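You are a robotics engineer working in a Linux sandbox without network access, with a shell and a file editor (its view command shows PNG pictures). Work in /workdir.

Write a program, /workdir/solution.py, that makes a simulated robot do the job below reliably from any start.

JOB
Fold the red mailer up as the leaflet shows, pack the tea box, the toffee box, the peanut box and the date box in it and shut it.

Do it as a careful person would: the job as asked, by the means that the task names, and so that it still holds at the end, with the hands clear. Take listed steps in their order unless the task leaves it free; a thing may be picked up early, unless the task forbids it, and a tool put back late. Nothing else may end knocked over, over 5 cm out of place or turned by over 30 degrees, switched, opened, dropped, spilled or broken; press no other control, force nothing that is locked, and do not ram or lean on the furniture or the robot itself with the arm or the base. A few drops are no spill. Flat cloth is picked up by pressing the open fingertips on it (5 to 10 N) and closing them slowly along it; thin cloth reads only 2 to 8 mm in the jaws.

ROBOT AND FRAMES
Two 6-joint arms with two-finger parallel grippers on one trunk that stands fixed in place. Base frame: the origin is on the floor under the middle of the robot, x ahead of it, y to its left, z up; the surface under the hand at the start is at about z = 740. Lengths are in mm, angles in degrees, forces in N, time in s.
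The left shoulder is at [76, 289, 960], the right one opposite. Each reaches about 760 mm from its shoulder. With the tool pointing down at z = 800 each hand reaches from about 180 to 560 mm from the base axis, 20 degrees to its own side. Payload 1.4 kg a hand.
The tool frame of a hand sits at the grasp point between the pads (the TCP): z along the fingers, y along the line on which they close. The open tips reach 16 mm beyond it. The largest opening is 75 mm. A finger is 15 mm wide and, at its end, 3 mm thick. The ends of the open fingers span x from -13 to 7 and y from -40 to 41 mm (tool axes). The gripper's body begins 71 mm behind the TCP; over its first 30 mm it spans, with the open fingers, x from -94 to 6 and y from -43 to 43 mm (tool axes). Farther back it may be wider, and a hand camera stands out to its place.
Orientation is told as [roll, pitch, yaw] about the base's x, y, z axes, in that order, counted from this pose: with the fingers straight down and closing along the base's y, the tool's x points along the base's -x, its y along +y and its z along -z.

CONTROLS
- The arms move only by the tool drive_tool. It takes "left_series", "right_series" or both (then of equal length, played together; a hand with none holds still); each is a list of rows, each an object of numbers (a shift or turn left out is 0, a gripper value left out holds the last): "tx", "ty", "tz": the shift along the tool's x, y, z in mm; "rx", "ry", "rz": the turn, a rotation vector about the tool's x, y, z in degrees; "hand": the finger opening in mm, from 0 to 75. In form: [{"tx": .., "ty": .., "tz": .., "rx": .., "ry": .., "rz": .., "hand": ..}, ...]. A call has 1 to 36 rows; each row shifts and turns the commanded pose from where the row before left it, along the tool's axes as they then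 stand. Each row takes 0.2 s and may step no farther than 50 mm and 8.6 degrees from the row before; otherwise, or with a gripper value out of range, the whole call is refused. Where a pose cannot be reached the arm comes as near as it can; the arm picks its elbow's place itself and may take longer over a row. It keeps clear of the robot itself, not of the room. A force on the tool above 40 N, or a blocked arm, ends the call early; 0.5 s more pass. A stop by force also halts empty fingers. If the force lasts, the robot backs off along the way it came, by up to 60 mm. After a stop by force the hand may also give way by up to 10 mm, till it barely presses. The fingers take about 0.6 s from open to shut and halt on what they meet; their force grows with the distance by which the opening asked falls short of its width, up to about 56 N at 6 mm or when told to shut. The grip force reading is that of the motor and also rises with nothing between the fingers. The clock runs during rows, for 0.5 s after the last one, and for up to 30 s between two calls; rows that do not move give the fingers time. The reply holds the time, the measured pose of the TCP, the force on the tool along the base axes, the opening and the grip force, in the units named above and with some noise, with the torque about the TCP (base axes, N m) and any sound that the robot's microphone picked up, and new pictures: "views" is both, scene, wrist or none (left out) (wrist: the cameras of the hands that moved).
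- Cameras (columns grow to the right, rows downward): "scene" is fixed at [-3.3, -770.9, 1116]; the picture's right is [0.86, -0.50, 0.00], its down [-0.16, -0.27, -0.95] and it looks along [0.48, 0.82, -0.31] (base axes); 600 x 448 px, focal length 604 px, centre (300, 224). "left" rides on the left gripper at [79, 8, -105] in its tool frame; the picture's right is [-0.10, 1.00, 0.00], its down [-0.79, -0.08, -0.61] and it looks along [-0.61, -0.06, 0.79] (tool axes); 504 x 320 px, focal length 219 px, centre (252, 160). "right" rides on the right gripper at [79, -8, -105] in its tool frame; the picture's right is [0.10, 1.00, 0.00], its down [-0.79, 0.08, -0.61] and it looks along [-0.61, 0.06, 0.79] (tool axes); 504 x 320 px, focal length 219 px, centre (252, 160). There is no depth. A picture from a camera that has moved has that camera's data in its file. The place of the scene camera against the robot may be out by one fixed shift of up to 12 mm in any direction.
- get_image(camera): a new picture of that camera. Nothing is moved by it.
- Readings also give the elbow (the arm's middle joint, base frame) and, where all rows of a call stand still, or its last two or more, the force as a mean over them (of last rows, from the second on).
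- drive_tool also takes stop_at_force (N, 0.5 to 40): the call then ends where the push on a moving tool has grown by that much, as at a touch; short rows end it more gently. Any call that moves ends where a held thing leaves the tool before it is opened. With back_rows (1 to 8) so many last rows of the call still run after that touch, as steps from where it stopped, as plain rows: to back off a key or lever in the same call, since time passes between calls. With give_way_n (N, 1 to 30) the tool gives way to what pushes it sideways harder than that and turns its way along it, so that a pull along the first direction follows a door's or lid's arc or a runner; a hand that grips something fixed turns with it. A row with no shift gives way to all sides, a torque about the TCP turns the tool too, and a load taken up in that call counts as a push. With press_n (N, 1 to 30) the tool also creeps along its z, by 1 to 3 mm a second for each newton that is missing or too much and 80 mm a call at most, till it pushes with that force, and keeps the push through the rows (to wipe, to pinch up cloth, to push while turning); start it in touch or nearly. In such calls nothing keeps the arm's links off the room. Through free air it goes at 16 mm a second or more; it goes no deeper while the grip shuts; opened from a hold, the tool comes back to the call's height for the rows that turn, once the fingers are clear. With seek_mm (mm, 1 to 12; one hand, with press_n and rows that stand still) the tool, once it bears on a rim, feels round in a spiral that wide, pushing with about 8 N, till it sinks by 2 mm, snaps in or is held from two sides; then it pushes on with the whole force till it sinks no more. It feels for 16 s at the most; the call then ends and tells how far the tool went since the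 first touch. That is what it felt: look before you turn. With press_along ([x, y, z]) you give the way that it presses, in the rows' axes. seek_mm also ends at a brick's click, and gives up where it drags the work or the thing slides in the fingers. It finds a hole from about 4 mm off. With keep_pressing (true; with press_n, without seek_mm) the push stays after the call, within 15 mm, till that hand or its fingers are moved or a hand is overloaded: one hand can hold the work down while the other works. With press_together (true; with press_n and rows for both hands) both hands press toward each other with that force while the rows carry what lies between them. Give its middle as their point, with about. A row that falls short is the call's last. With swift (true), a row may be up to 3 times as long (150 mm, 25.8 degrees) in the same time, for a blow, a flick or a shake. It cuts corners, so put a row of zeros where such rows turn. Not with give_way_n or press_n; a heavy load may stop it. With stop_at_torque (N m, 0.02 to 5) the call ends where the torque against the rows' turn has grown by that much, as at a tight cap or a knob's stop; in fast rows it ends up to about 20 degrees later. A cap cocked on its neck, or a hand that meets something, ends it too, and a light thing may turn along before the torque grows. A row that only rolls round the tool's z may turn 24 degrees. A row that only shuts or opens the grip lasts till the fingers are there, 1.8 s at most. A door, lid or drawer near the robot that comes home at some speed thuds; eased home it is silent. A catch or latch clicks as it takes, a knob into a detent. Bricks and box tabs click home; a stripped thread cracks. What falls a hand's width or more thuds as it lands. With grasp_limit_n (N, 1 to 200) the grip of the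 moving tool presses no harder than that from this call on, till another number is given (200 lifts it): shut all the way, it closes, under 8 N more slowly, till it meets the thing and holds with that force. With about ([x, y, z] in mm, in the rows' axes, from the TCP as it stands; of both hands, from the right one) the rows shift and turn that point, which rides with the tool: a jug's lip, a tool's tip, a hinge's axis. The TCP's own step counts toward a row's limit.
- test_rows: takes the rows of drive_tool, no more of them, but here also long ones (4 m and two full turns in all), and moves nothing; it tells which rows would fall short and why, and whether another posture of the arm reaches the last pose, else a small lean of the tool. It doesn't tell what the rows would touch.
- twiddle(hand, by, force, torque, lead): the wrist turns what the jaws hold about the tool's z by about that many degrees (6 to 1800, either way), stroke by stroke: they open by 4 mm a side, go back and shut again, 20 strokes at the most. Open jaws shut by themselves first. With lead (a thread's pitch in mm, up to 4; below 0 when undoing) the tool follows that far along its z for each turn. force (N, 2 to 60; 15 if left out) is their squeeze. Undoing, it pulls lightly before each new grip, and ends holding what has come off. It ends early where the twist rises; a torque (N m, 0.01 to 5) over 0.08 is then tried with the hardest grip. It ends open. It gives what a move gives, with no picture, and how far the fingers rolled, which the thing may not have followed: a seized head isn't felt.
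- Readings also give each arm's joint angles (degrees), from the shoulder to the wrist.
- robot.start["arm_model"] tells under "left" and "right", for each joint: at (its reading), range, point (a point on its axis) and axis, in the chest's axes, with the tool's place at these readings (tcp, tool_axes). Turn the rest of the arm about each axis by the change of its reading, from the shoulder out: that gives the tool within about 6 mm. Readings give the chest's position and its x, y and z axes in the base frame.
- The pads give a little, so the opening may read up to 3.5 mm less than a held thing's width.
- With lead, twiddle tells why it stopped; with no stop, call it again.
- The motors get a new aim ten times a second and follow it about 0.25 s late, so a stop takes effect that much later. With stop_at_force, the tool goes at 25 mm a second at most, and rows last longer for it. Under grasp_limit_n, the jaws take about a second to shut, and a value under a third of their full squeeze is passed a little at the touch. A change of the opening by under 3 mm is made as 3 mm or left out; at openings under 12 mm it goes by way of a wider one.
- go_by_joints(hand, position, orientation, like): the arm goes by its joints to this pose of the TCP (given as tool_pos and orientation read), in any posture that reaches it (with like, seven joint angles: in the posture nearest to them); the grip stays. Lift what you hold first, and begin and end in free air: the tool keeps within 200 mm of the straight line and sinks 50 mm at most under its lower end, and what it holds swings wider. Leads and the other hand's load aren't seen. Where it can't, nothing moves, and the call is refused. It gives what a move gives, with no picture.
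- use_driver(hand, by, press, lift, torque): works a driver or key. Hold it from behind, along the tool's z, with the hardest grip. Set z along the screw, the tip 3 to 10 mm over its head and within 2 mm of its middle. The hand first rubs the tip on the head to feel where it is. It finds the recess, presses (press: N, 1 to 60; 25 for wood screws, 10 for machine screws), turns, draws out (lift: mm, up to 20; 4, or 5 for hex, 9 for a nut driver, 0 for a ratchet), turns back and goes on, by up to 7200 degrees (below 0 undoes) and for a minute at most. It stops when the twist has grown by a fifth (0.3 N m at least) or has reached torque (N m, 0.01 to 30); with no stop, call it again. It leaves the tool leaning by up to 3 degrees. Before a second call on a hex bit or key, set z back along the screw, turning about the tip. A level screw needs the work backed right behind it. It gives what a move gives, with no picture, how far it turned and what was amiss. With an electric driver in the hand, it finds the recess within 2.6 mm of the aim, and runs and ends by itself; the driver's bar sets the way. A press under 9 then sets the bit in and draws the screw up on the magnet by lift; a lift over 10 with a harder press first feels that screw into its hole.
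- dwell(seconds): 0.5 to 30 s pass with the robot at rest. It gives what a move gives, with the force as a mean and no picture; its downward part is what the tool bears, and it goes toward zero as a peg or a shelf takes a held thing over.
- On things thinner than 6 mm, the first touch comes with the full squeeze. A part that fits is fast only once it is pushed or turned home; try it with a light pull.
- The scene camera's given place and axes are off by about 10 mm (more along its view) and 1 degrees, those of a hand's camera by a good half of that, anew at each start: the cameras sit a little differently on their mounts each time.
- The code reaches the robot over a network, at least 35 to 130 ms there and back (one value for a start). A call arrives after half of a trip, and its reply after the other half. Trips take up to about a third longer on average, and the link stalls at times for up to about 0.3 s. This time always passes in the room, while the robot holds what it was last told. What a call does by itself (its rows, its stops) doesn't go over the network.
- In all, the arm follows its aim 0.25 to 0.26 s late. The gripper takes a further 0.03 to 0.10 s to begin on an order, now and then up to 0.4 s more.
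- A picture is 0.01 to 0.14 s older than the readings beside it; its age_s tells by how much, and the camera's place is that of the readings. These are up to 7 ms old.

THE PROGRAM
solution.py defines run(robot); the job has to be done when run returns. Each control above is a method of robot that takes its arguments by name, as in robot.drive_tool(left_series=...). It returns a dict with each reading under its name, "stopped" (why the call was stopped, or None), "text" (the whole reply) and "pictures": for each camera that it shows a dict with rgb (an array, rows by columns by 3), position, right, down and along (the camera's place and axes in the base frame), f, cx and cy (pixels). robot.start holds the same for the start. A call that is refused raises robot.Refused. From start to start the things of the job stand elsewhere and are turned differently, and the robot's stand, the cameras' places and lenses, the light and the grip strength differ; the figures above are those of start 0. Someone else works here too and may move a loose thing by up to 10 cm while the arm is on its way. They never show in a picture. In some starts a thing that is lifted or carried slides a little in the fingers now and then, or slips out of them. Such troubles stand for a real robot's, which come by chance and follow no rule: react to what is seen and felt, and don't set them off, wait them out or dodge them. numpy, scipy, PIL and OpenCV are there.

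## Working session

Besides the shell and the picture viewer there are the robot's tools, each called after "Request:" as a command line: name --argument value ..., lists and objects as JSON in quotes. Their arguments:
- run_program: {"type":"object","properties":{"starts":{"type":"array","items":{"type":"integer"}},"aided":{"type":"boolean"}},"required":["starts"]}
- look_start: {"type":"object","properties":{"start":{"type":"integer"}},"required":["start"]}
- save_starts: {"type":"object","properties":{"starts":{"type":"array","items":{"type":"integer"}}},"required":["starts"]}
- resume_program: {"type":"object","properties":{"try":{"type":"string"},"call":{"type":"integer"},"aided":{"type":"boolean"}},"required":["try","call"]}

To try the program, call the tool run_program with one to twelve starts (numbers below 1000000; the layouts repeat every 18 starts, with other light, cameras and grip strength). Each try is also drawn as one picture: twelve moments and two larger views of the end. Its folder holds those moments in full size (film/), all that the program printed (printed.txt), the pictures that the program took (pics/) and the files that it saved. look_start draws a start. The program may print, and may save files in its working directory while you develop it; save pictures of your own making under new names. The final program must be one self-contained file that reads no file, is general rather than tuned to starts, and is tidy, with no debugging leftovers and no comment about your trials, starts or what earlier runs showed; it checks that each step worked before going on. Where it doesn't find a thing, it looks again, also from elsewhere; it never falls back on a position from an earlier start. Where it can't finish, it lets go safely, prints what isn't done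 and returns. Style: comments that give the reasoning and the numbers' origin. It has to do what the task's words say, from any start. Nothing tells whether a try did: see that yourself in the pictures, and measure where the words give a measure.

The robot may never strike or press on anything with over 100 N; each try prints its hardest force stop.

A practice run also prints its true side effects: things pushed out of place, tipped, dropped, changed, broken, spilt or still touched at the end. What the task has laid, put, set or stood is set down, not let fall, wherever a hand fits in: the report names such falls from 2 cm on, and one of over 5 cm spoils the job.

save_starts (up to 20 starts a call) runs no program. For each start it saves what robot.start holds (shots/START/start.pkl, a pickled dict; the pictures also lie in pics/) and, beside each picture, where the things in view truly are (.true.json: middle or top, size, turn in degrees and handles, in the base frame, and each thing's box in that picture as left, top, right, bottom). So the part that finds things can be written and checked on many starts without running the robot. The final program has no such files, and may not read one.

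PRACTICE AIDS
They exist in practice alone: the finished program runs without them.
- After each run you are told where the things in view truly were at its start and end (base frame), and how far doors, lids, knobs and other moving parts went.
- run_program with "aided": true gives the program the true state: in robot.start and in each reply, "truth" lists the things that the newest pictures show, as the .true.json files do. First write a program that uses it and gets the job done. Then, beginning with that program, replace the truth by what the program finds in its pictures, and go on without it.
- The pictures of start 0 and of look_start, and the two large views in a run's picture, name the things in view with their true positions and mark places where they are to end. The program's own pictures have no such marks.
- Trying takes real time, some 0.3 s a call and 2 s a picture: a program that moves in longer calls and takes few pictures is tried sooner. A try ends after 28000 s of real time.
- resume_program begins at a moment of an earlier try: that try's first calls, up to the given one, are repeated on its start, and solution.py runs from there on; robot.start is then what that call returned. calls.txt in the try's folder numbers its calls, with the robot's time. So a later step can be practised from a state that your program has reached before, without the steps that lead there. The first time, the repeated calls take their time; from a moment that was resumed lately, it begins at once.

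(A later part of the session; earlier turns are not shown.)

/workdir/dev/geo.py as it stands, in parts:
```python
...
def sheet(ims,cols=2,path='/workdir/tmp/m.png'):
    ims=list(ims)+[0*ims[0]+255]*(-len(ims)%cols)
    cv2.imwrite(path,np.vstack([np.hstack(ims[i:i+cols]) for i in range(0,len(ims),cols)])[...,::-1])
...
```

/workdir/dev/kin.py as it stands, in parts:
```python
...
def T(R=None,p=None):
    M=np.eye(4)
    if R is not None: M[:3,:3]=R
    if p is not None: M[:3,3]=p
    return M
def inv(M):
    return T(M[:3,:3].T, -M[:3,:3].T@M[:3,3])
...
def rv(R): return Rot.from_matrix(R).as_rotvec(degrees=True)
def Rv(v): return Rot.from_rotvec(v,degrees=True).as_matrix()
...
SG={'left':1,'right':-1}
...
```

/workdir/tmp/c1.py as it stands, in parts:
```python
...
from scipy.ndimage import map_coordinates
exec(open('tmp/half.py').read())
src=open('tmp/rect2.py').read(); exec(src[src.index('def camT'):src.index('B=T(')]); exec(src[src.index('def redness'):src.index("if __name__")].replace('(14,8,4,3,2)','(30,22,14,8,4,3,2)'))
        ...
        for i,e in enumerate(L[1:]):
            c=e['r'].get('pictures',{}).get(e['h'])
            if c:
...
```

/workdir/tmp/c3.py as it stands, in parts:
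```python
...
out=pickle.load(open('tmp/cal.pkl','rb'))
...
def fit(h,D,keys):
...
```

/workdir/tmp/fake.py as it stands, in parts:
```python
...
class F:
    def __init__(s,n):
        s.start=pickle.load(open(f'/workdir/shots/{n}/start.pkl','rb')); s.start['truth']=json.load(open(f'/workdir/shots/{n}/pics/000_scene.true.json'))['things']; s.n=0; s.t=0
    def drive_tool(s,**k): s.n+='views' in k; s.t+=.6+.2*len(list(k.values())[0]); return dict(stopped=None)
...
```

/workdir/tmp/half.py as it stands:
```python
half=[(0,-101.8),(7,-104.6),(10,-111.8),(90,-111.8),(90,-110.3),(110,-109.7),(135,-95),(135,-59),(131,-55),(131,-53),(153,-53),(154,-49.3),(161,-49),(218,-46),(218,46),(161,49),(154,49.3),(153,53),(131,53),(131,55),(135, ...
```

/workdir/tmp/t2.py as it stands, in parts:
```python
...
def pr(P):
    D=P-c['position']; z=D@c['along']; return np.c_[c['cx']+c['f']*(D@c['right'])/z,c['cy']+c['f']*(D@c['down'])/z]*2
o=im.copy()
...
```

```bash
cd /workdir && cat > tmp/c4.py <<'E'
import sys; sys.path.insert(0,'dev'); sys.path.insert(0,'tmp')
from c3 import *
for n,(B,DD) in out.items():
  for h in SG:
    D=[d for d in DD if d['h']==h and d['m']>120]
    e=np.array([d['q']-d['qj'] for d in D]); p,r=fit(h,D,('off','cam','bl','sag','gbl','brot','bpos'))
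    X=inv(D[0]['M'])@D[0]['C0']@T(Rv(p['cam'][:3]),p['cam'][3:])
    E=np.array([np.r_[(d['C']@inv(X)-d['M'])[:3,3],rv((d['C']@inv(X)@inv(d['M']))[:3,:3]),rv((inv(d['M'])@d['C']@inv(X))[:3,:3])] for d in D])
    print(n,h[0],abs(e).max().round(2),p['cam'],E.mean(0).round(1),E.std(0).round(1))
    if (n,h)==(12,'right'):
        for d,x in zip(D[5:],E[5:]): print('    ',x.round(1),d['q'].round().astype(int),d['M'][:3,3].round())
E
python3 tmp/c4.py
```

```text
17 l 0.14 [ 0.16 -0.47 -0.31 -1.66 -3.13 -0.3 ] [-2.  -0.7  1.2  1.7 -1.1  0.6 -1.5 -0.7  0. ] [0.8 1.6 1.3 0.6 0.7 0.3 1.1 1.2 0.2]
17 r 0.16 [ 0.04 -0.35 -0.3  -2.2   0.98  3.26] [ 2.1  1.2 -2.3 -3.4 -1.6  2.6  1.7  1.1 -3.8] [1.6 1.8 2.6 0.6 0.5 0.6 0.9 1.5 0.4]
0 l 0.17 [ 0.35 -0.28  0.11 -5.41  1.84 12.57] [-6.1 -4.4  2.8 -1.9 -2.3  0.1  0.6 -2.  -0.1] [1.6 1.5 2.9 0.4 0.6 0.3 1.9 1.  0.9]
0 r 0.13 [ 0.07  0.43  0.46  0.37 -7.58  1.71] [ 1.3 -1.6 -1.4 -2.4  0.6 -2.5  2.1  1.3  2.3] [1.6 2.  1.8 0.4 1.4 0.3 1.3 1.3 0.5]
2 l 0.18 [-0.39  0.51  0.22  5.9   1.58  6.38] [-0.2  0.2 -1.4  0.5 -1.2 -3.1  0.3 -0.1  3.6] [1.9 1.7 1.9 1.  1.2 0.4 0.2 0.3 0.2]
2 r 0.2 [-0.21 -0.39  0.06 -2.51 -4.95  0.47] [-0.5 -8.3 -4.2 -0.1  3.2 -3.3  0.1  2.1  3.7] [2.6 4.6 3.5 0.7 1.1 0.4 1.7 0.9 1.1]
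9 l 0.18 [ 0.09  0.1  -0.01 -0.5   5.38 -5.85] [ 3.   8.1 -4.6  2.   2.2  2.3 -1.4  1.7 -2.7] [1.8 3.3 2.8 0.5 1.  0.3 1.3 1.  1.1]
9 r 0.15 [-0.22  0.14  0.14 -1.38 -3.72  0.99] [ 0.5  0.5 -1.8 -1.1 -0.4  1.3  0.6  0.4 -1.5] [1.  1.6 1.4 0.3 0.2 0.3 0.4 0.5 0.3]
12 l 0.18 [-0.58 -0.1  -0.49  6.12 -1.87  8.08] [-2.  -1.7  3.6 -1.3 -0.2  0.3  0.9 -0.3 -0.5] [1.7 1.9 2.4 0.3 0.4 0.4 0.3 0.8 0.6]
12 r 0.16 [ 0.36 -0.2  -0.16  2.39 -6.21  6.16] [ -4.6 -15.9  -3.4  -2.2   6.9  -2.   -1.5   4.9   2.8] [4.3 4.7 5.6 0.8 0.9 0.4 4.2 1.3 2. ]
     [-9.1 -9.3  1.  -1.3  8.  -2.1 -4.   5.2  5.1] [ 14  32  95  41  67 -36] [ 447. -162.  846.]
     [-12.1 -13.    3.2  -2.2   7.7  -2.3  -5.2   4.3   4.9] [ 18  39  72  62  70 -50] [ 467. -142.  891.]
     [ -7.  -14.    0.9  -2.5   7.   -2.1  -6.8   2.3   3.1] [ 24  33  80  59  83 -70] [ 464. -146.  896.]
     [ -3.  -16.8   3.5  -3.2   6.3  -2.6  -4.9   5.3   2.3] [ 31  34  76  62  93 -41] [ 439. -117.  913.]
     [ -6.7 -18.5   6.5  -3.7   5.9  -2.4  -2.5   6.3   2.9] [ 34  48  65  65  85 -21] [421. -64. 850.]
     [ -5.6 -14.4  -3.   -1.8   6.7  -2.4  -3.1   6.1   2.6] [ 25  17 100  44  91 -24] [ 416. -160.  914.]
     [ -4.4 -16.7  -6.6  -2.3   6.6  -1.9  -3.7   5.9   2. ] [ 31  15 112  30  93 -28] [ 402. -127.  883.]
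     [  2.  -27.7 -10.4  -3.6   5.9  -1.2  -2.5   6.5   0.9] [ 47  29 105  13 100 -14] [400.  11. 846.]
     [ -2.5 -20.1  -8.9  -1.9   6.7  -1.7  -0.5   7.    1.6] [ 33  18 122  10  97   3] [ 399. -105.  835.]
     [ -1.9 -18.6 -15.2  -2.2   6.7  -1.5  -4.1   5.7   1.7] [ 36   8 134   1  97 -30] [ 384. -116.  856.]
     [ -4.9 -14.7 -12.5  -1.5   7.4  -1.7  -4.3   5.6   3.2] [ 26   9 130   7  85 -32] [ 401. -142.  858.]
     [  5.3 -24.3  -9.5  -3.4   5.   -1.8  -4.6   4.3  -0.5] [ 50  20 124   8 117 -42] [374. -80. 845.]
     [  1.3 -20.7  -4.4  -2.9   5.3  -1.3  -3.4   4.9  -1.5] [ 43  40  88  32 121 -25] [460. -63. 850.]
     [ -2.4 -16.   -1.7  -1.8   6.5  -2.3   3.6   5.8   2.1] [ 26  19 106  41  93  37] [ 382. -125.  878.]
     [ -3.1 -15.4  -5.2  -2.3   6.3  -2.5   5.8   3.8   1.5] [ 30  29  95  38 100  60] [437. -72. 866.]
     [ -0.4 -20.5 -10.3  -1.8   7.   -1.9   6.1   3.3   2.8] [ 31  19 110  21  89  68] [414. -39. 886.]
     [ -0.9 -16.5  -7.4  -2.1   7.6  -1.7   6.3   3.6   3.7] [ 27  25 105  22  79  65] [428. -31. 875.]
     [ -0.8 -18.6  -3.8  -3.1   5.5  -1.9   6.4   1.7  -0.5] [ 40  46  70  51 113  81] [463.   2. 848.]
     [-10.6 -14.9  -1.8  -2.4   6.8  -2.5   4.9   5.3   2.5] [28 41 64 60 91 47] [469. -48. 913.]
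14 l 0.17 [ 0.05  0.4   0.18  1.59 -0.09 -4.18] [ 1.9  4.3 -1.1  1.1  2.1  0.4 -0.6  1.6 -1. ] [1.4 3.3 3.2 0.5 0.3 0.3 1.1 0.6 0.7]
14 r 0.16 [-0.45 -0.57 -0.45 -2.3  -2.43  7.83] [ 3.5  1.3 -2.2 -1.8 -1.5  2.8  1.1  0.4 -3.3] [2.  1.9 1.5 0.6 0.7 0.4 0.5 1.2 0.3]
```

```bash
cd /workdir && cat > tmp/top2.py <<'E'
import sys; sys.path.insert(0,'dev')
from kin import *
import pickle,cv2,geo,json
exec(open('tmp/half.py').read()); O=np.array([(v,u) for u,v in half]+[(v,-u) for u,v in half[::-1]])
ims=[]; k=3.0
x,y=np.mgrid[860:130:-k,570:-570:-k]; G=np.stack([x,y,740+0*x],-1)
px=lambda P:np.c_[(570-P[:,1])/k,(860-P[:,0])/k].round().astype('i4')
for n in range(18):
    c=pickle.load(open(f'shots/{n}/start.pkl','rb'))['pictures']['scene']
    Q=(G-c['position'])@np.array([c['right'],c['down'],c['along']]).T
    im=cv2.remap(c['rgb'],(Q[...,0]/Q[...,2]*c['f']+c['cx']).astype('f4'),(Q[...,1]/Q[...,2]*c['f']+c['cy']).astype('f4'),1)
    cv2.polylines(im,[px(O+[395,0])],True,(0,255,0)); cv2.putText(im,str(n),(3,15),0,.6,(255,255,0),2); ims.append(im)
geo.sheet(ims,4)
E
python3 tmp/top2.py
```

```text
(no output)
```

View /workdir/tmp/m.png

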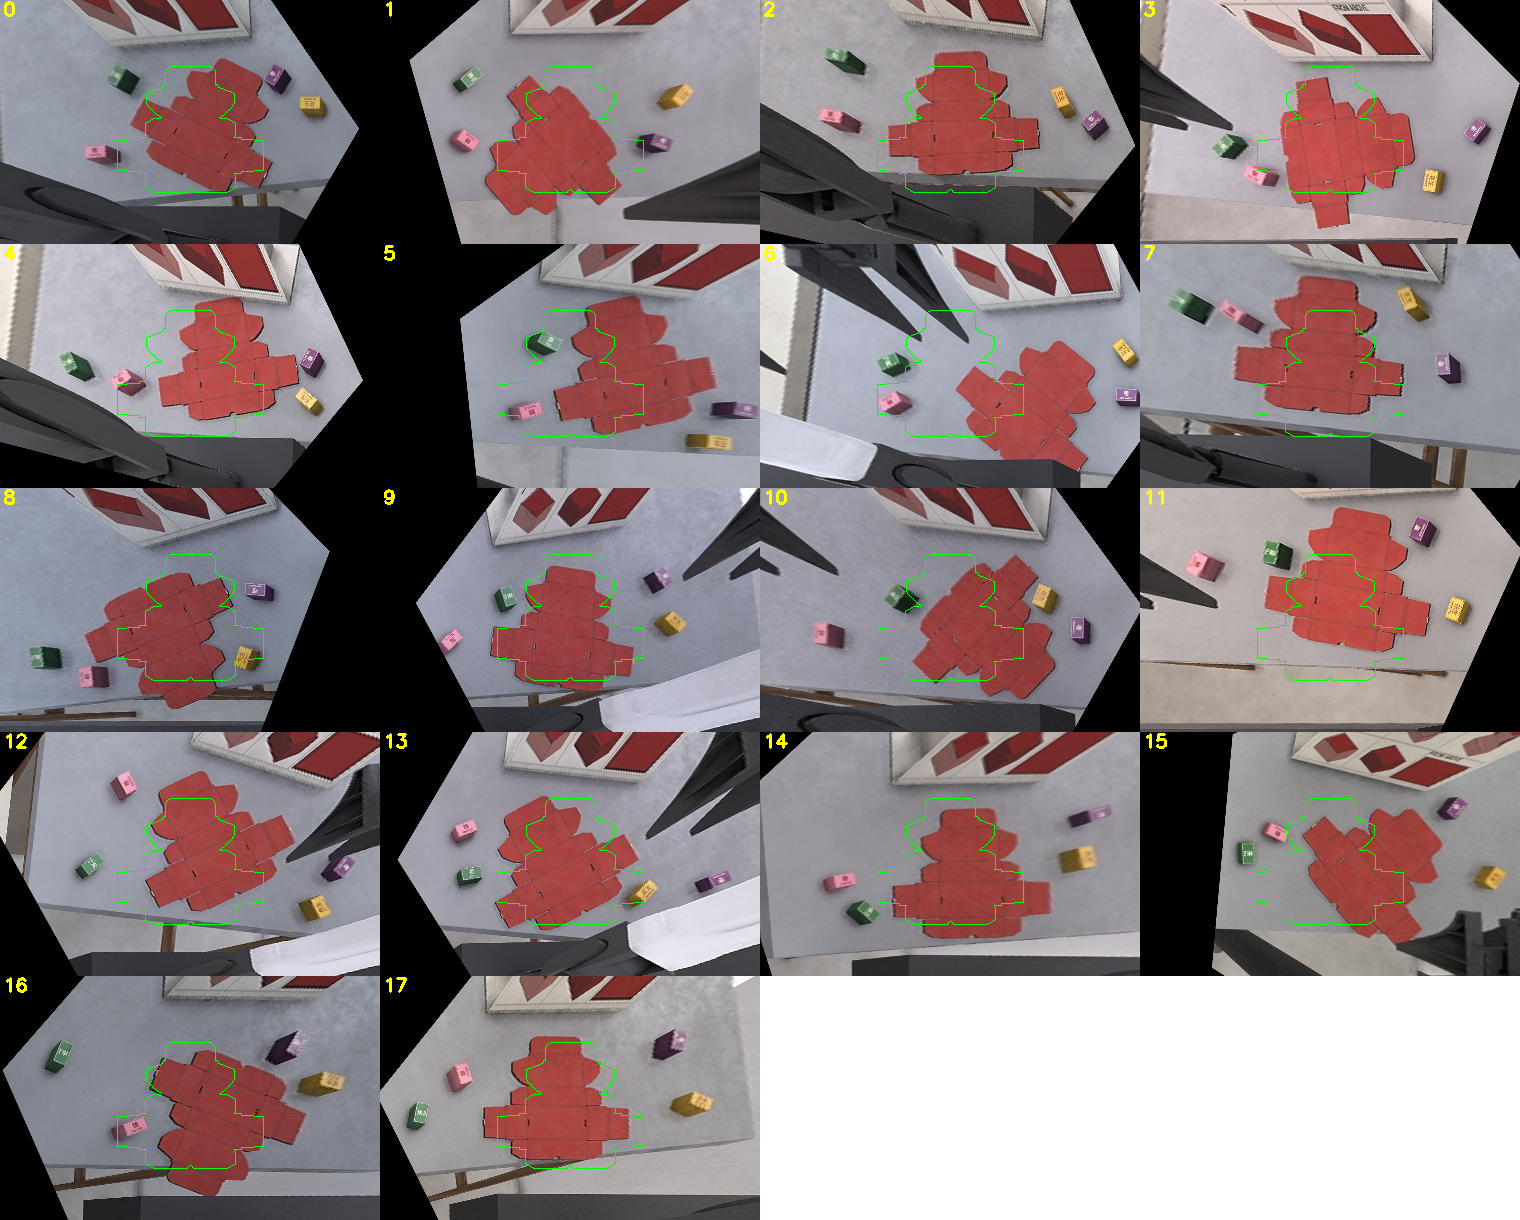

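```bash
cd /workdir && cat > tmp/col.py <<'E'
import sys; sys.path.insert(0,'dev'); sys.path.insert(0,'tmp')
from kin import *
import pickle,cv2,json
np.set_printoptions(precision=2,suppress=True,linewidth=200)
tiles={}
for n in range(18):
    s=pickle.load(open(f'shots/{n}/start.pkl','rb'))
    for cam,c in s['pictures'].items():
        for t in json.load(open(f'shots/{n}/pics/000_{cam}.true.json'))['things']:
            if t['name'].endswith(' box') or t['name']=='red mailer':
                k=[k for k in t if 'box' in k][0]; l,u,r,d=[int(v) for v in t[k]]
                im=c['rgb'][max(u-2,0):d+3,max(l-2,0):r+3]
                if im.size>100: tiles.setdefault(t['name'],[]).append(im)
rows=[]
for k,L in tiles.items():
    st=[]
    for im in L:
        H=cv2.cvtColor(cv2.blur(im,(3,3)).astype('f4')/255,cv2.COLOR_RGB2HSV).reshape(-1,3); H=H[(H[:,1]>.3)&(H[:,2]>.1)]
        if len(H)<30: continue
        h=H[:,0]+360*(H[:,0]<20); st.append(np.r_[np.percentile(h,[10,50,90]),np.percentile(H[:,1],[25,50,90]),np.percentile(H[:,2],[5,90])])
    st=np.array(st); print(k,len(st)); print(np.percentile(st,[3,50,97],axis=0))
    rows.append(np.hstack([cv2.resize(L[i%len(L)],(60,50)) for i in range(24)]))
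cv2.imwrite('tmp/m.png',np.vstack(rows)[...,::-1]); print(t)
E
python3 tmp/col.py
```

```text
Traceback (most recent call last):
  File "/workdir/tmp/col.py", line 11, in <module>
    k=[k for k in t if 'box' in k][0]; l,u,r,d=[int(v) for v in t[k]]
      ~~~~~~~~~~~~~~~~~~~~~~~~~~~~^^^
IndexError: list index out of range
```

View /workdir/tmp/m.png

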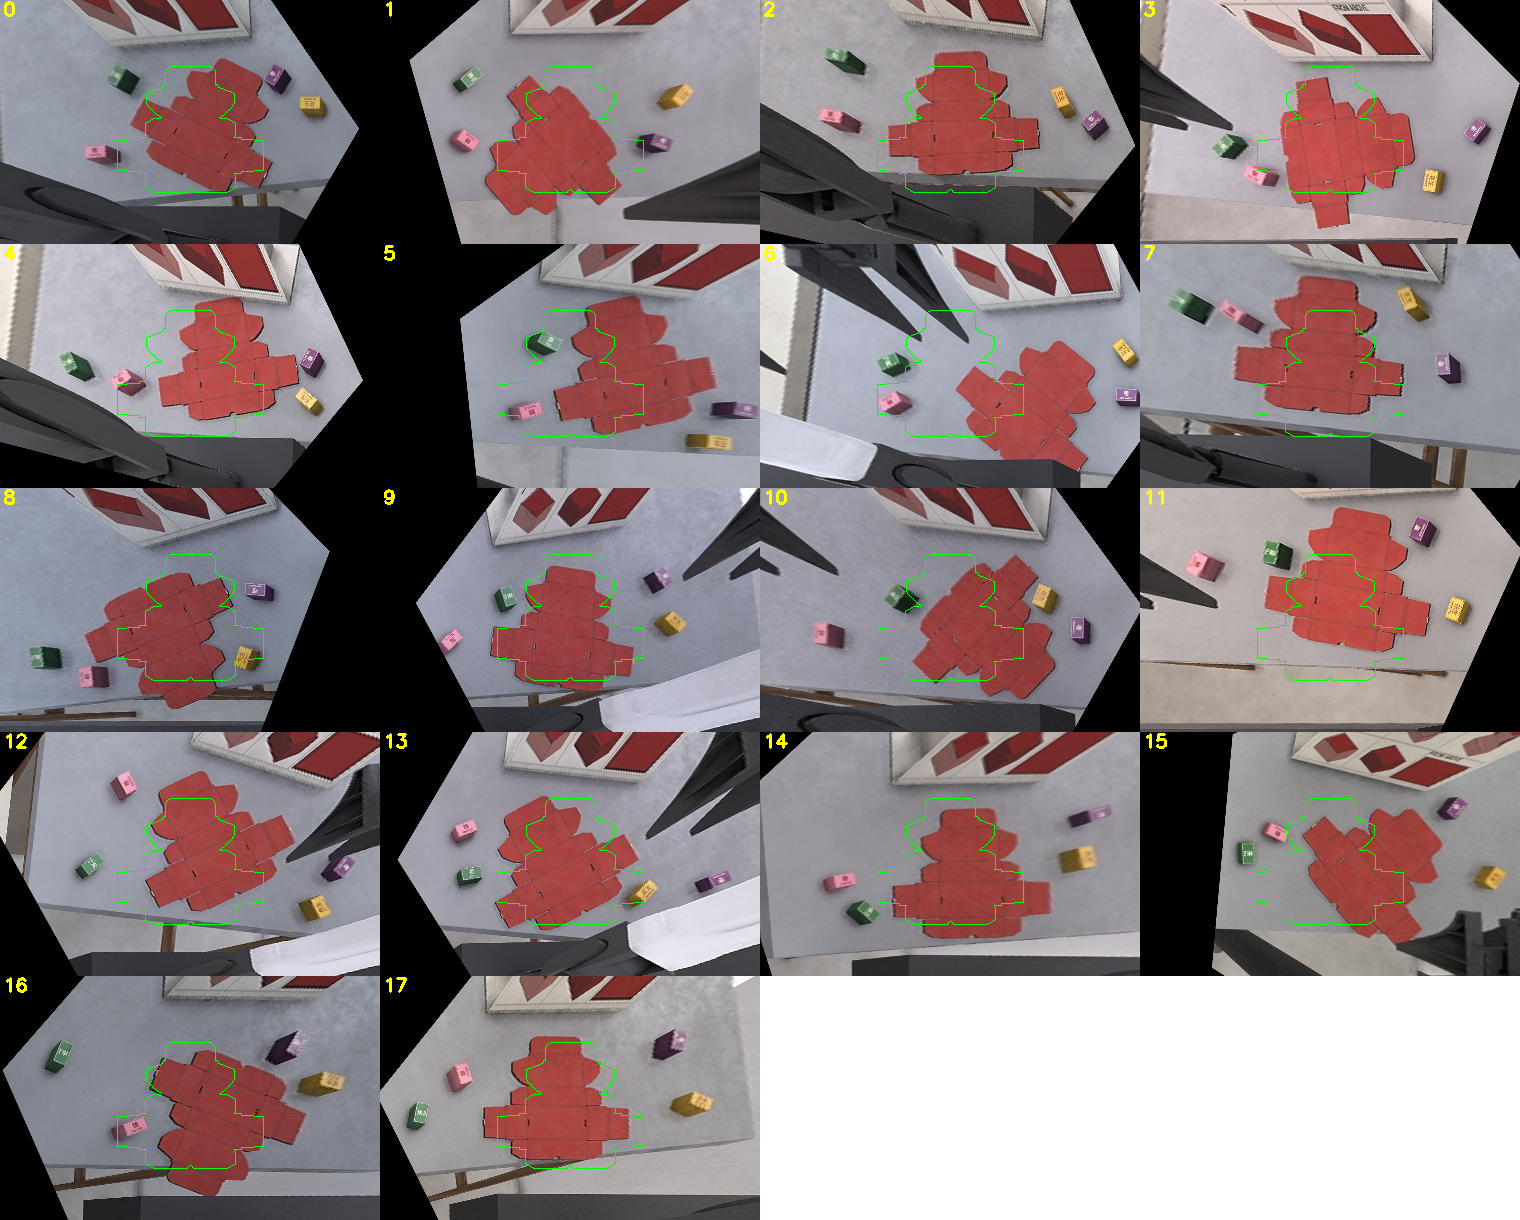

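```bash
cd /workdir && ls && ls dev tmp runs | head -150 && wc -l dev/*.py solution.py
```

```text
dev
dry
o
p
pics
runs
shots
solution.py
start0
tmp
dev:
__pycache__
bot.py
core.py
geo.py
kin.py
mont.py
plan.py
steps.py

runs:
002_start17
003_start17
004_start17
005_start17
006_start17
007_start17
008_start17
009_start17
010_start17
011_start17
012_start17
013_start17
014_start17
015_start17
016_start17
017_start17
018_start17
019_start17
020_start17
021_start17
022_start17
023_start17
024_start17
025_start17
026_start17
027_start17
028_start17
029_start17
030_start17
031_start17
032_start17
033_start17
034_start17
035_start17
036_start17
037_start17
038_start17
039_start17
040_start17
041_start17
042_start17
043_start17
044_start17
045_start0
045_start12
045_start14
045_start17
045_start2
045_start9

tmp:
al.pkl
c1.py
c2.py
c3.py
c4.py
cal.pkl
col.py
fake.py
filt.py
fit.py
g1.py
g2.py
g3.py
g4.py
gr.py
half.py
hist.pkl
lag.py
leaf.png
leaf.py
log.pkl
m.png
m2.png
out.txt
piv.py
poses.npy
rect.py
rect2.py
s1.py
s2.py
s3.py
s4.py
s5.py
s6.py
scenes0.png
scenes1.png
state.pkl
steps_044.py
steps_old.py
stiff.py
t1.py
t2.py
top.py
top2.py
  154 dev/bot.py
  135 dev/core.py
  118 dev/geo.py
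   68 dev/kin.py
   18 dev/mont.py
   87 dev/plan.py
  219 dev/steps.py
   48 solution.py
  847 total
```

```bash
cd /workdir && cat dev/core.py dev/kin.py
```

```text
import pickle, time, os, sys, glob
import numpy as np
from kin import *
np.set_printoptions(precision=1,suppress=True,linewidth=170)
KP=np.radians([80,80,80,10,10,10.])*1000
STICK=np.array([.12,.42,.28,.22,.24,.18])
CAL17={'left':np.array([1.0,0.0,0.3,-0.9,2.27,1.03]),'right':np.array([0.97,1.3,-1.7,1.1,2.57,-3.05])}
TIP=np.array([2,0,16.])
KNOWN={'arm_model','stopped','text','clock','chest position','chest axes','truth','pictures'}|{h+'_'+k for h in SG for k in ['tool_pos','orientation','wrist_force','mean force','torque','opening','grip_force','joint angles','elbow']}|{h+" joints allow a turn about the tool's z of" for h in SG}
def V(*a): return np.array(a,float)
def dirn(az): return V(np.cos(np.radians(az)),np.sin(np.radians(az)),0)
def axes(z,x=None,y=None):
    z=unit(z)
    if x is not None: x=unit(x-z*(x@z)); y=np.cross(z,x)
    else: y=unit(y-z*(y@z)); x=np.cross(y,z)
    return np.array([x,y,z]).T
def lean(az,tilt,xdir=None,ydir=None):
    z=rz(az)@ry(-tilt)@V(0,0,-1)
    return axes(z,x=dirn(xdir)) if xdir is not None else axes(z,y=dirn(ydir))
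def slerp(A,B,t): return A@Rv(t*rv(A.T@B))
class Way:
    """tool point `tip` at p, tool axes R, pushing with F"""
    def __init__(s,p,R,F=(0,0,0),tip=TIP,A=None):
        s.p=np.array(p,float); s.R=R; s.F=np.array(F,float); s.tip=np.array(tip,float); s.A=A
    @property
    def M(s): return T(s.R,s.p-s.R@s.tip)
    def to(s,B): return Way(B[:3,:3]@s.p+B[:3,3],B[:3,:3]@s.R,B[:3,:3]@s.F,s.tip,s.A)
    def by(s,x=0,y=0,z=0,F=(0,0,0),A=None): return Way(s.p+[x,y,z],s.R,F,s.tip,A)
    def mirror(s):
        m=np.diag([1.,-1,1]); A=s.A and {({'L':'R','R':'L'}.get(k[0],k[0])+k[1:] if len(k)==3 and k!='LID' else k):v for k,v in s.A.items()}
        return Way(m@s.p,m@s.R@m,m@s.F,m@s.tip,A)
    def mix(s,o,t): return Way(s.p+t*(o.p-s.p),slerp(s.R,o.R,t),s.F+t*(o.F-s.F),s.tip+t*(o.tip-s.tip))
OTHER={'left':'right','right':'left'}
class Rig:
    def __init__(s,robot,state=None):
        s.robot=robot; s.r=robot.start; s.log=[dict(kind='start',r=robot.start)]; s.n=0; s.truth={}; s.A={}; s.hist=[]
        s.cal=CAL17; s.B=T(rz(-.17),[432.26,24.56,740]); s.dry=type(robot).__name__=='Fake'; s.ims=[]; s.base=0
        s.q={h:ik(h,pose(s.r,h))[0] for h in SG}; s.lead={h:np.zeros(6) for h in SG}
        s.goal={h:s.at(h) for h in SG}
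        if state: s.__dict__.update(state)
        s.note(robot.start)
    def state(s): return pickle.loads(pickle.dumps({k:getattr(s,k) for k in ('q','lead','goal','B','A','cal')}))
    def save(s):
        pickle.dump(s.log,open('log.pkl','wb')); pickle.dump(s.hist,open('hist.pkl','wb'))
    def mark(s,name):
        s.hist.append((name,s.base+s.n,s.state())); print('== mark',name,s.base+s.n)
    def note(s,r):
        for t in r.get('truth') or []:
            k=t['name'].replace('red mailer ',''); s.truth[k]=t
            if 'now' in t: s.A['LID' if k=='lid' else ''.join(w[0] for w in k.split()).upper()]=t['now']
        T_={t['name'].replace('red mailer ',''):t for t in r.get('truth') or []}; m=T_.get('red mailer')
        if m:
            ex=dirn(m['yaw']+90); c=np.array(m['centre'])
            for key,name,sg,kids in (('BW','back wall',1,('lid','left back ear','right back ear')),('FW','front wall',-1,('left front ear','right front ear'))):
                P=[np.array(T_[k]['pivot'])-c for k in kids if k in T_]
                if name not in T_ and P: p=np.mean(P,0); s.A[key]=np.degrees(np.arctan2(p[2],sg*(p@ex)-51.5))
    def call(s,name,**kw):
        r=getattr(s.robot,name)(**kw); s.n+=1
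        if 'left_tool_pos' in r: s.r=r
        s.note(r); s.log.append(dict(kind=name,kw=kw,r=r,q=dict(s.q),B=s.B,state=s.r if 'left_tool_pos' not in r else None))
        return r
    def pic(s,cam): return s.call('get_image',camera=cam)['pictures'][cam]
    def fix(s):
        m=s.truth.get('red mailer')
        if m and not s.dry: s.B=T(rz(m['yaw']+90),[*m['centre'][:2],740])
    def qread(s,h): return ik(h,pose(s.r,h))[0]
    def at(s,h,tip=TIP):
        M=fk(h,s.qread(h)+s.cal[h]); return Way(M[:3,:3]@tip+M[:3,3],M[:3,:3],tip=tip)
    def now(s,h,tip=None): return s.at(h,s.goal[h].tip if tip is None else np.array(tip,float)).to(inv(s.B))
    def want(s,h): return s.goal[h].to(inv(s.B))
    def force(s,h):
        q=s.qread(h); tau=(s.q[h]-q-s.lead[h])*KP; W=1/(STICK*KP)
        return s.B[:3,:3].T@np.linalg.lstsq(jac(h,q+s.cal[h],s.goal[h].tip)[:3].T*W[:,None],tau*W,rcond=None)[0]
    def joints(s,h,w):
        q,over=ik(h,w.M); c=q-s.cal[h]+jac(h,q,w.tip)[:3].T@w.F/KP
        if over>0 or (c<LIM[:,0]+1).any() or (c>LIM[:,1]-1).any() or c[2]<A2+4: raise Exception(f'reach {h} {w.to(inv(s.B)).p} {c} {over}')
        return c
    def move(s,grip=None,mm=40,deg=6.5,wait=0,**kw):
        Q={}; P={}
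        for h in SG:
            if h not in kw: continue
            ws=kw.pop(h); ws=ws if isinstance(ws,list) else [ws]; P[h]=ws
            a=s.goal[h]; qs=[s.joints(h,a)]
            for w in ws:
                w=w.to(s.B); D=inv(fk(h,qs[-1]))@fk(h,s.joints(h,w))
                n=int(np.ceil(max(np.linalg.norm(D[:3,3])/mm,np.linalg.norm(rv(D[:3,:3]))/deg,.01)))
                qs+=[s.joints(h,a.mix(w,(i+1)/n)) for i in range(n)]; a=w
            Q[h]=np.array(qs); s.goal[h]=a
        for h in grip or {}:
            if h not in Q: Q[h]=np.array([s.joints(h,s.goal[h])]*2)
        if s.dry: s.drycheck(P,grip or {})
        N=max(len(q) for q in Q.values())-1; rows={}
        for h,q in Q.items():
            for a,c in zip(q,q[1:]):
                D=inv(fk(h,a))@fk(h,c); N=max(N,int(np.ceil((len(q)-1)*max(np.linalg.norm(D[:3,3])/42,np.linalg.norm(rv(D[:3,:3]))/6.6))))
        for h,q in Q.items():
            t=np.r_[np.linspace(0,len(q)-1,N+1),[len(q)]*wait]; q=np.array([np.interp(t,np.arange(len(q)),c) for c in q.T]).T; rows[h]=[]
            for a,c in zip(q,q[1:]):
                s.lead[h]=np.clip(s.lead[h]+2*(c-a),-STICK,STICK); D=inv(fk(h,s.q[h]))@fk(h,c+s.lead[h]); s.q[h]=c+s.lead[h]
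                row=dict(zip(('tx','ty','tz','rx','ry','rz'),map(float,[*D[:3,3],*rv(D[:3,:3])])))
                k=max(np.linalg.norm(D[:3,3])/50,np.linalg.norm(rv(D[:3,:3]))/8.6)
                if k>1: raise Exception(f'row too long {k}')
                if grip and h in grip: row['hand']=float(grip[h])
                rows[h].append(row)
        for k in range(0,N+wait,36):
            r=s.call('drive_tool',**{h+'_series':R[k:k+36] for h,R in rows.items()},**kw)
            odd=[k for k in r if k not in KNOWN]
            if r['stopped'] or odd: print('   !',r['stopped'],{k:str(r[k])[:150] for k in odd})
            if r['stopped'] or any('out of reach' in k for k in odd): raise Exception('stopped')
        return r
    def drycheck(s,P,grip):
        import geo
        for h,ws in P.items():
            for w in ws:
                if w.A is None: continue
                s.A.update(w.A); H={k:((w if k==h else s.want(k)).M,grip.get(k,s.r[k+'_opening'])) for k in SG}
                m=geo.check(s.B,s.A,H); print('#',w.A,w.p,m); s.ims.append((s.B,dict(s.A),H,str(w.A)))
    def st(s,h,tag='',*keys):
        if s.dry: return
        w=s.now(h); m=s.truth.get('red mailer',{}); new={t['name'] for t in s.r.get('truth') or []}
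        ch={k:v for k,v in s.A.items() if abs(v-s.__dict__.setdefault('shown',{}).get(k,0))>.7 or k in keys}; s.shown.update(ch)
        print(s.base+s.n,tag,h[0],w.p,'F',s.force(h),f"op{s.r[h+'_opening']:.0f}",[int(v) for v in m.get('centre',[])],m.get('yaw'),m.get('tilt') or '',' '.join(f'{k}={v:.0f}' for k,v in sorted(ch.items())))
def session(fn,run_no=None,mark=None,cls=None):
    def run(robot):
        import traceback
        old=sys.stdout; sys.stdout=open('out.txt','w',buffering=1); st=None; base=0
        if run_no:
            _,base,st=[e for e in pickle.load(open(glob.glob(f'/workdir/runs/{run_no:03d}_*')[0]+'/hist.pkl','rb')) if e[0]==mark][-1]
        b=(cls or Rig)(robot,st); b.base=base; robot_b.append(b)
        try: fn(b)
        except Exception as e: print('Exception',e,[f'{f.name}:{f.lineno}' for f in traceback.extract_tb(e.__traceback__)[1:]])
        finally:
            b.mark('end'); b.save(); sys.stdout=old
    return run
robot_b=[]
import numpy as np
from scipy.spatial.transform import Rotation as Rot
R0 = np.diag([-1.0, 1.0, -1.0])
def rx(a):
    a=np.radians(a); c,s=np.cos(a),np.sin(a); return np.array([[1,0,0],[0,c,-s],[0,s,c]])
def ry(a):
    a=np.radians(a); c,s=np.cos(a),np.sin(a); return np.array([[c,0,s],[0,1,0],[-s,0,c]])
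def rz(a):
    a=np.radians(a); c,s=np.cos(a),np.sin(a); return np.array([[c,-s,0],[s,c,0],[0,0,1]])
def T(R=None,p=None):
    M=np.eye(4)
    if R is not None: M[:3,:3]=R
    if p is not None: M[:3,3]=p
    return M
def inv(M):
    return T(M[:3,:3].T, -M[:3,:3].T@M[:3,3])
def rpy2R(o): return rz(o[2])@ry(o[1])@rx(o[0])@R0
def R2rpy(R): return Rot.from_matrix(R@R0.T).as_euler('xyz',degrees=True)
def rv(R): return Rot.from_matrix(R).as_rotvec(degrees=True)
def Rv(v): return Rot.from_rotvec(v,degrees=True).as_matrix()
def unit(v):
    v=np.asarray(v,float); return v/np.linalg.norm(v)
SG={'left':1,'right':-1}
LIM=np.array([[-148,173],[-88,118],[2,175],[-88,88],[2,178],[-118,118]],float)
L1,L2,A2,L3,L4,OFF=264.0,252.24,13.76,74.0,166.3,44.0
def chain(side,q):
    """frames after each joint"""
    s=SG[side]
    F=[]
    M=T(rz(-s*q[0]),[60,300*s,960]); F.append(M)
    M=M@T(ry(q[1]),[20,0,0]); F.append(M)
    M=M@T(ry(q[2]),[0,0,L1]); F.append(M)
    M=M@T(ry(q[3]),[-60,0,245]); F.append(M)
    M=M@T(rx(-s*(q[4]-90)),[0,0,L3]); F.append(M)
    M=M@T(rz(-s*q[5])); F.append(M)
    M=M@T(None,[OFF,0,L4]); F.append(M)
    return F
def fk(side,q): return chain(side,q)[-1]
def ik(side,M):
    s=SG[side]; R=M[:3,:3]
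    W=M[:3,3]-L4*R[:,2]-OFF*R[:,0]-[60,300*s,960]
    az=np.degrees(np.arctan2(W[1],W[0]))
    Rl=rz(-az)@R; z=Rl[:,2]
    a=np.degrees(np.arcsin(np.clip(-z[1],-1,1)))
    tot=np.degrees(np.arctan2(z[0],z[2]))%360
    E=(ry(tot)@rx(a)).T@Rl
    q6=-s*np.degrees(np.arctan2(E[1,0],E[0,0]))
    r=np.hypot(W[0],W[1])-20-L3*np.sin(np.radians(tot)); h=W[2]-L3*np.cos(np.radians(tot))
    d=np.hypot(r,h)
    c=(d*d-L1*L1-L2*L2)/(2*L1*L2)
    over=max(0,d-L1-L2)
    e=np.arccos(np.clip(c,-1,1))
    q2=np.degrees(np.arctan2(r,h)-np.arctan2(L2*np.sin(e),L1+L2*np.cos(e)))
    q3=np.degrees(e)+A2
    q=np.array([-s*az,q2,q3,tot-q2-q3,90-s*a,q6])
    return q,over
def margin(side,M):
    q,over=ik(side,M)
    m=np.minimum(q-LIM[:,0],LIM[:,1]-q)
    m[2]=min(m[2],q[2]-A2-15)
    return m.min()-over
def q6(r,side):
    q=r[side+'_joint angles']; return np.array(q[:2]+q[3:],float)
def pose(r,side): return T(rpy2R(r[side+'_orientation']),r[side+'_tool_pos'])
def jac(side,q,tip=(0,0,0)):
    F=chain(side,q); s=SG[side]; p=(F[-1]@np.r_[tip,1])[:3]
    ax=[-s*F[0][:3,2],F[1][:3,1],F[2][:3,1],F[3][:3,1],-s*F[4][:3,0],-s*F[5][:3,2]]
    return np.array([np.r_[np.cross(a,p-f[:3,3]),a] for a,f in zip(ax,F)]).T
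```

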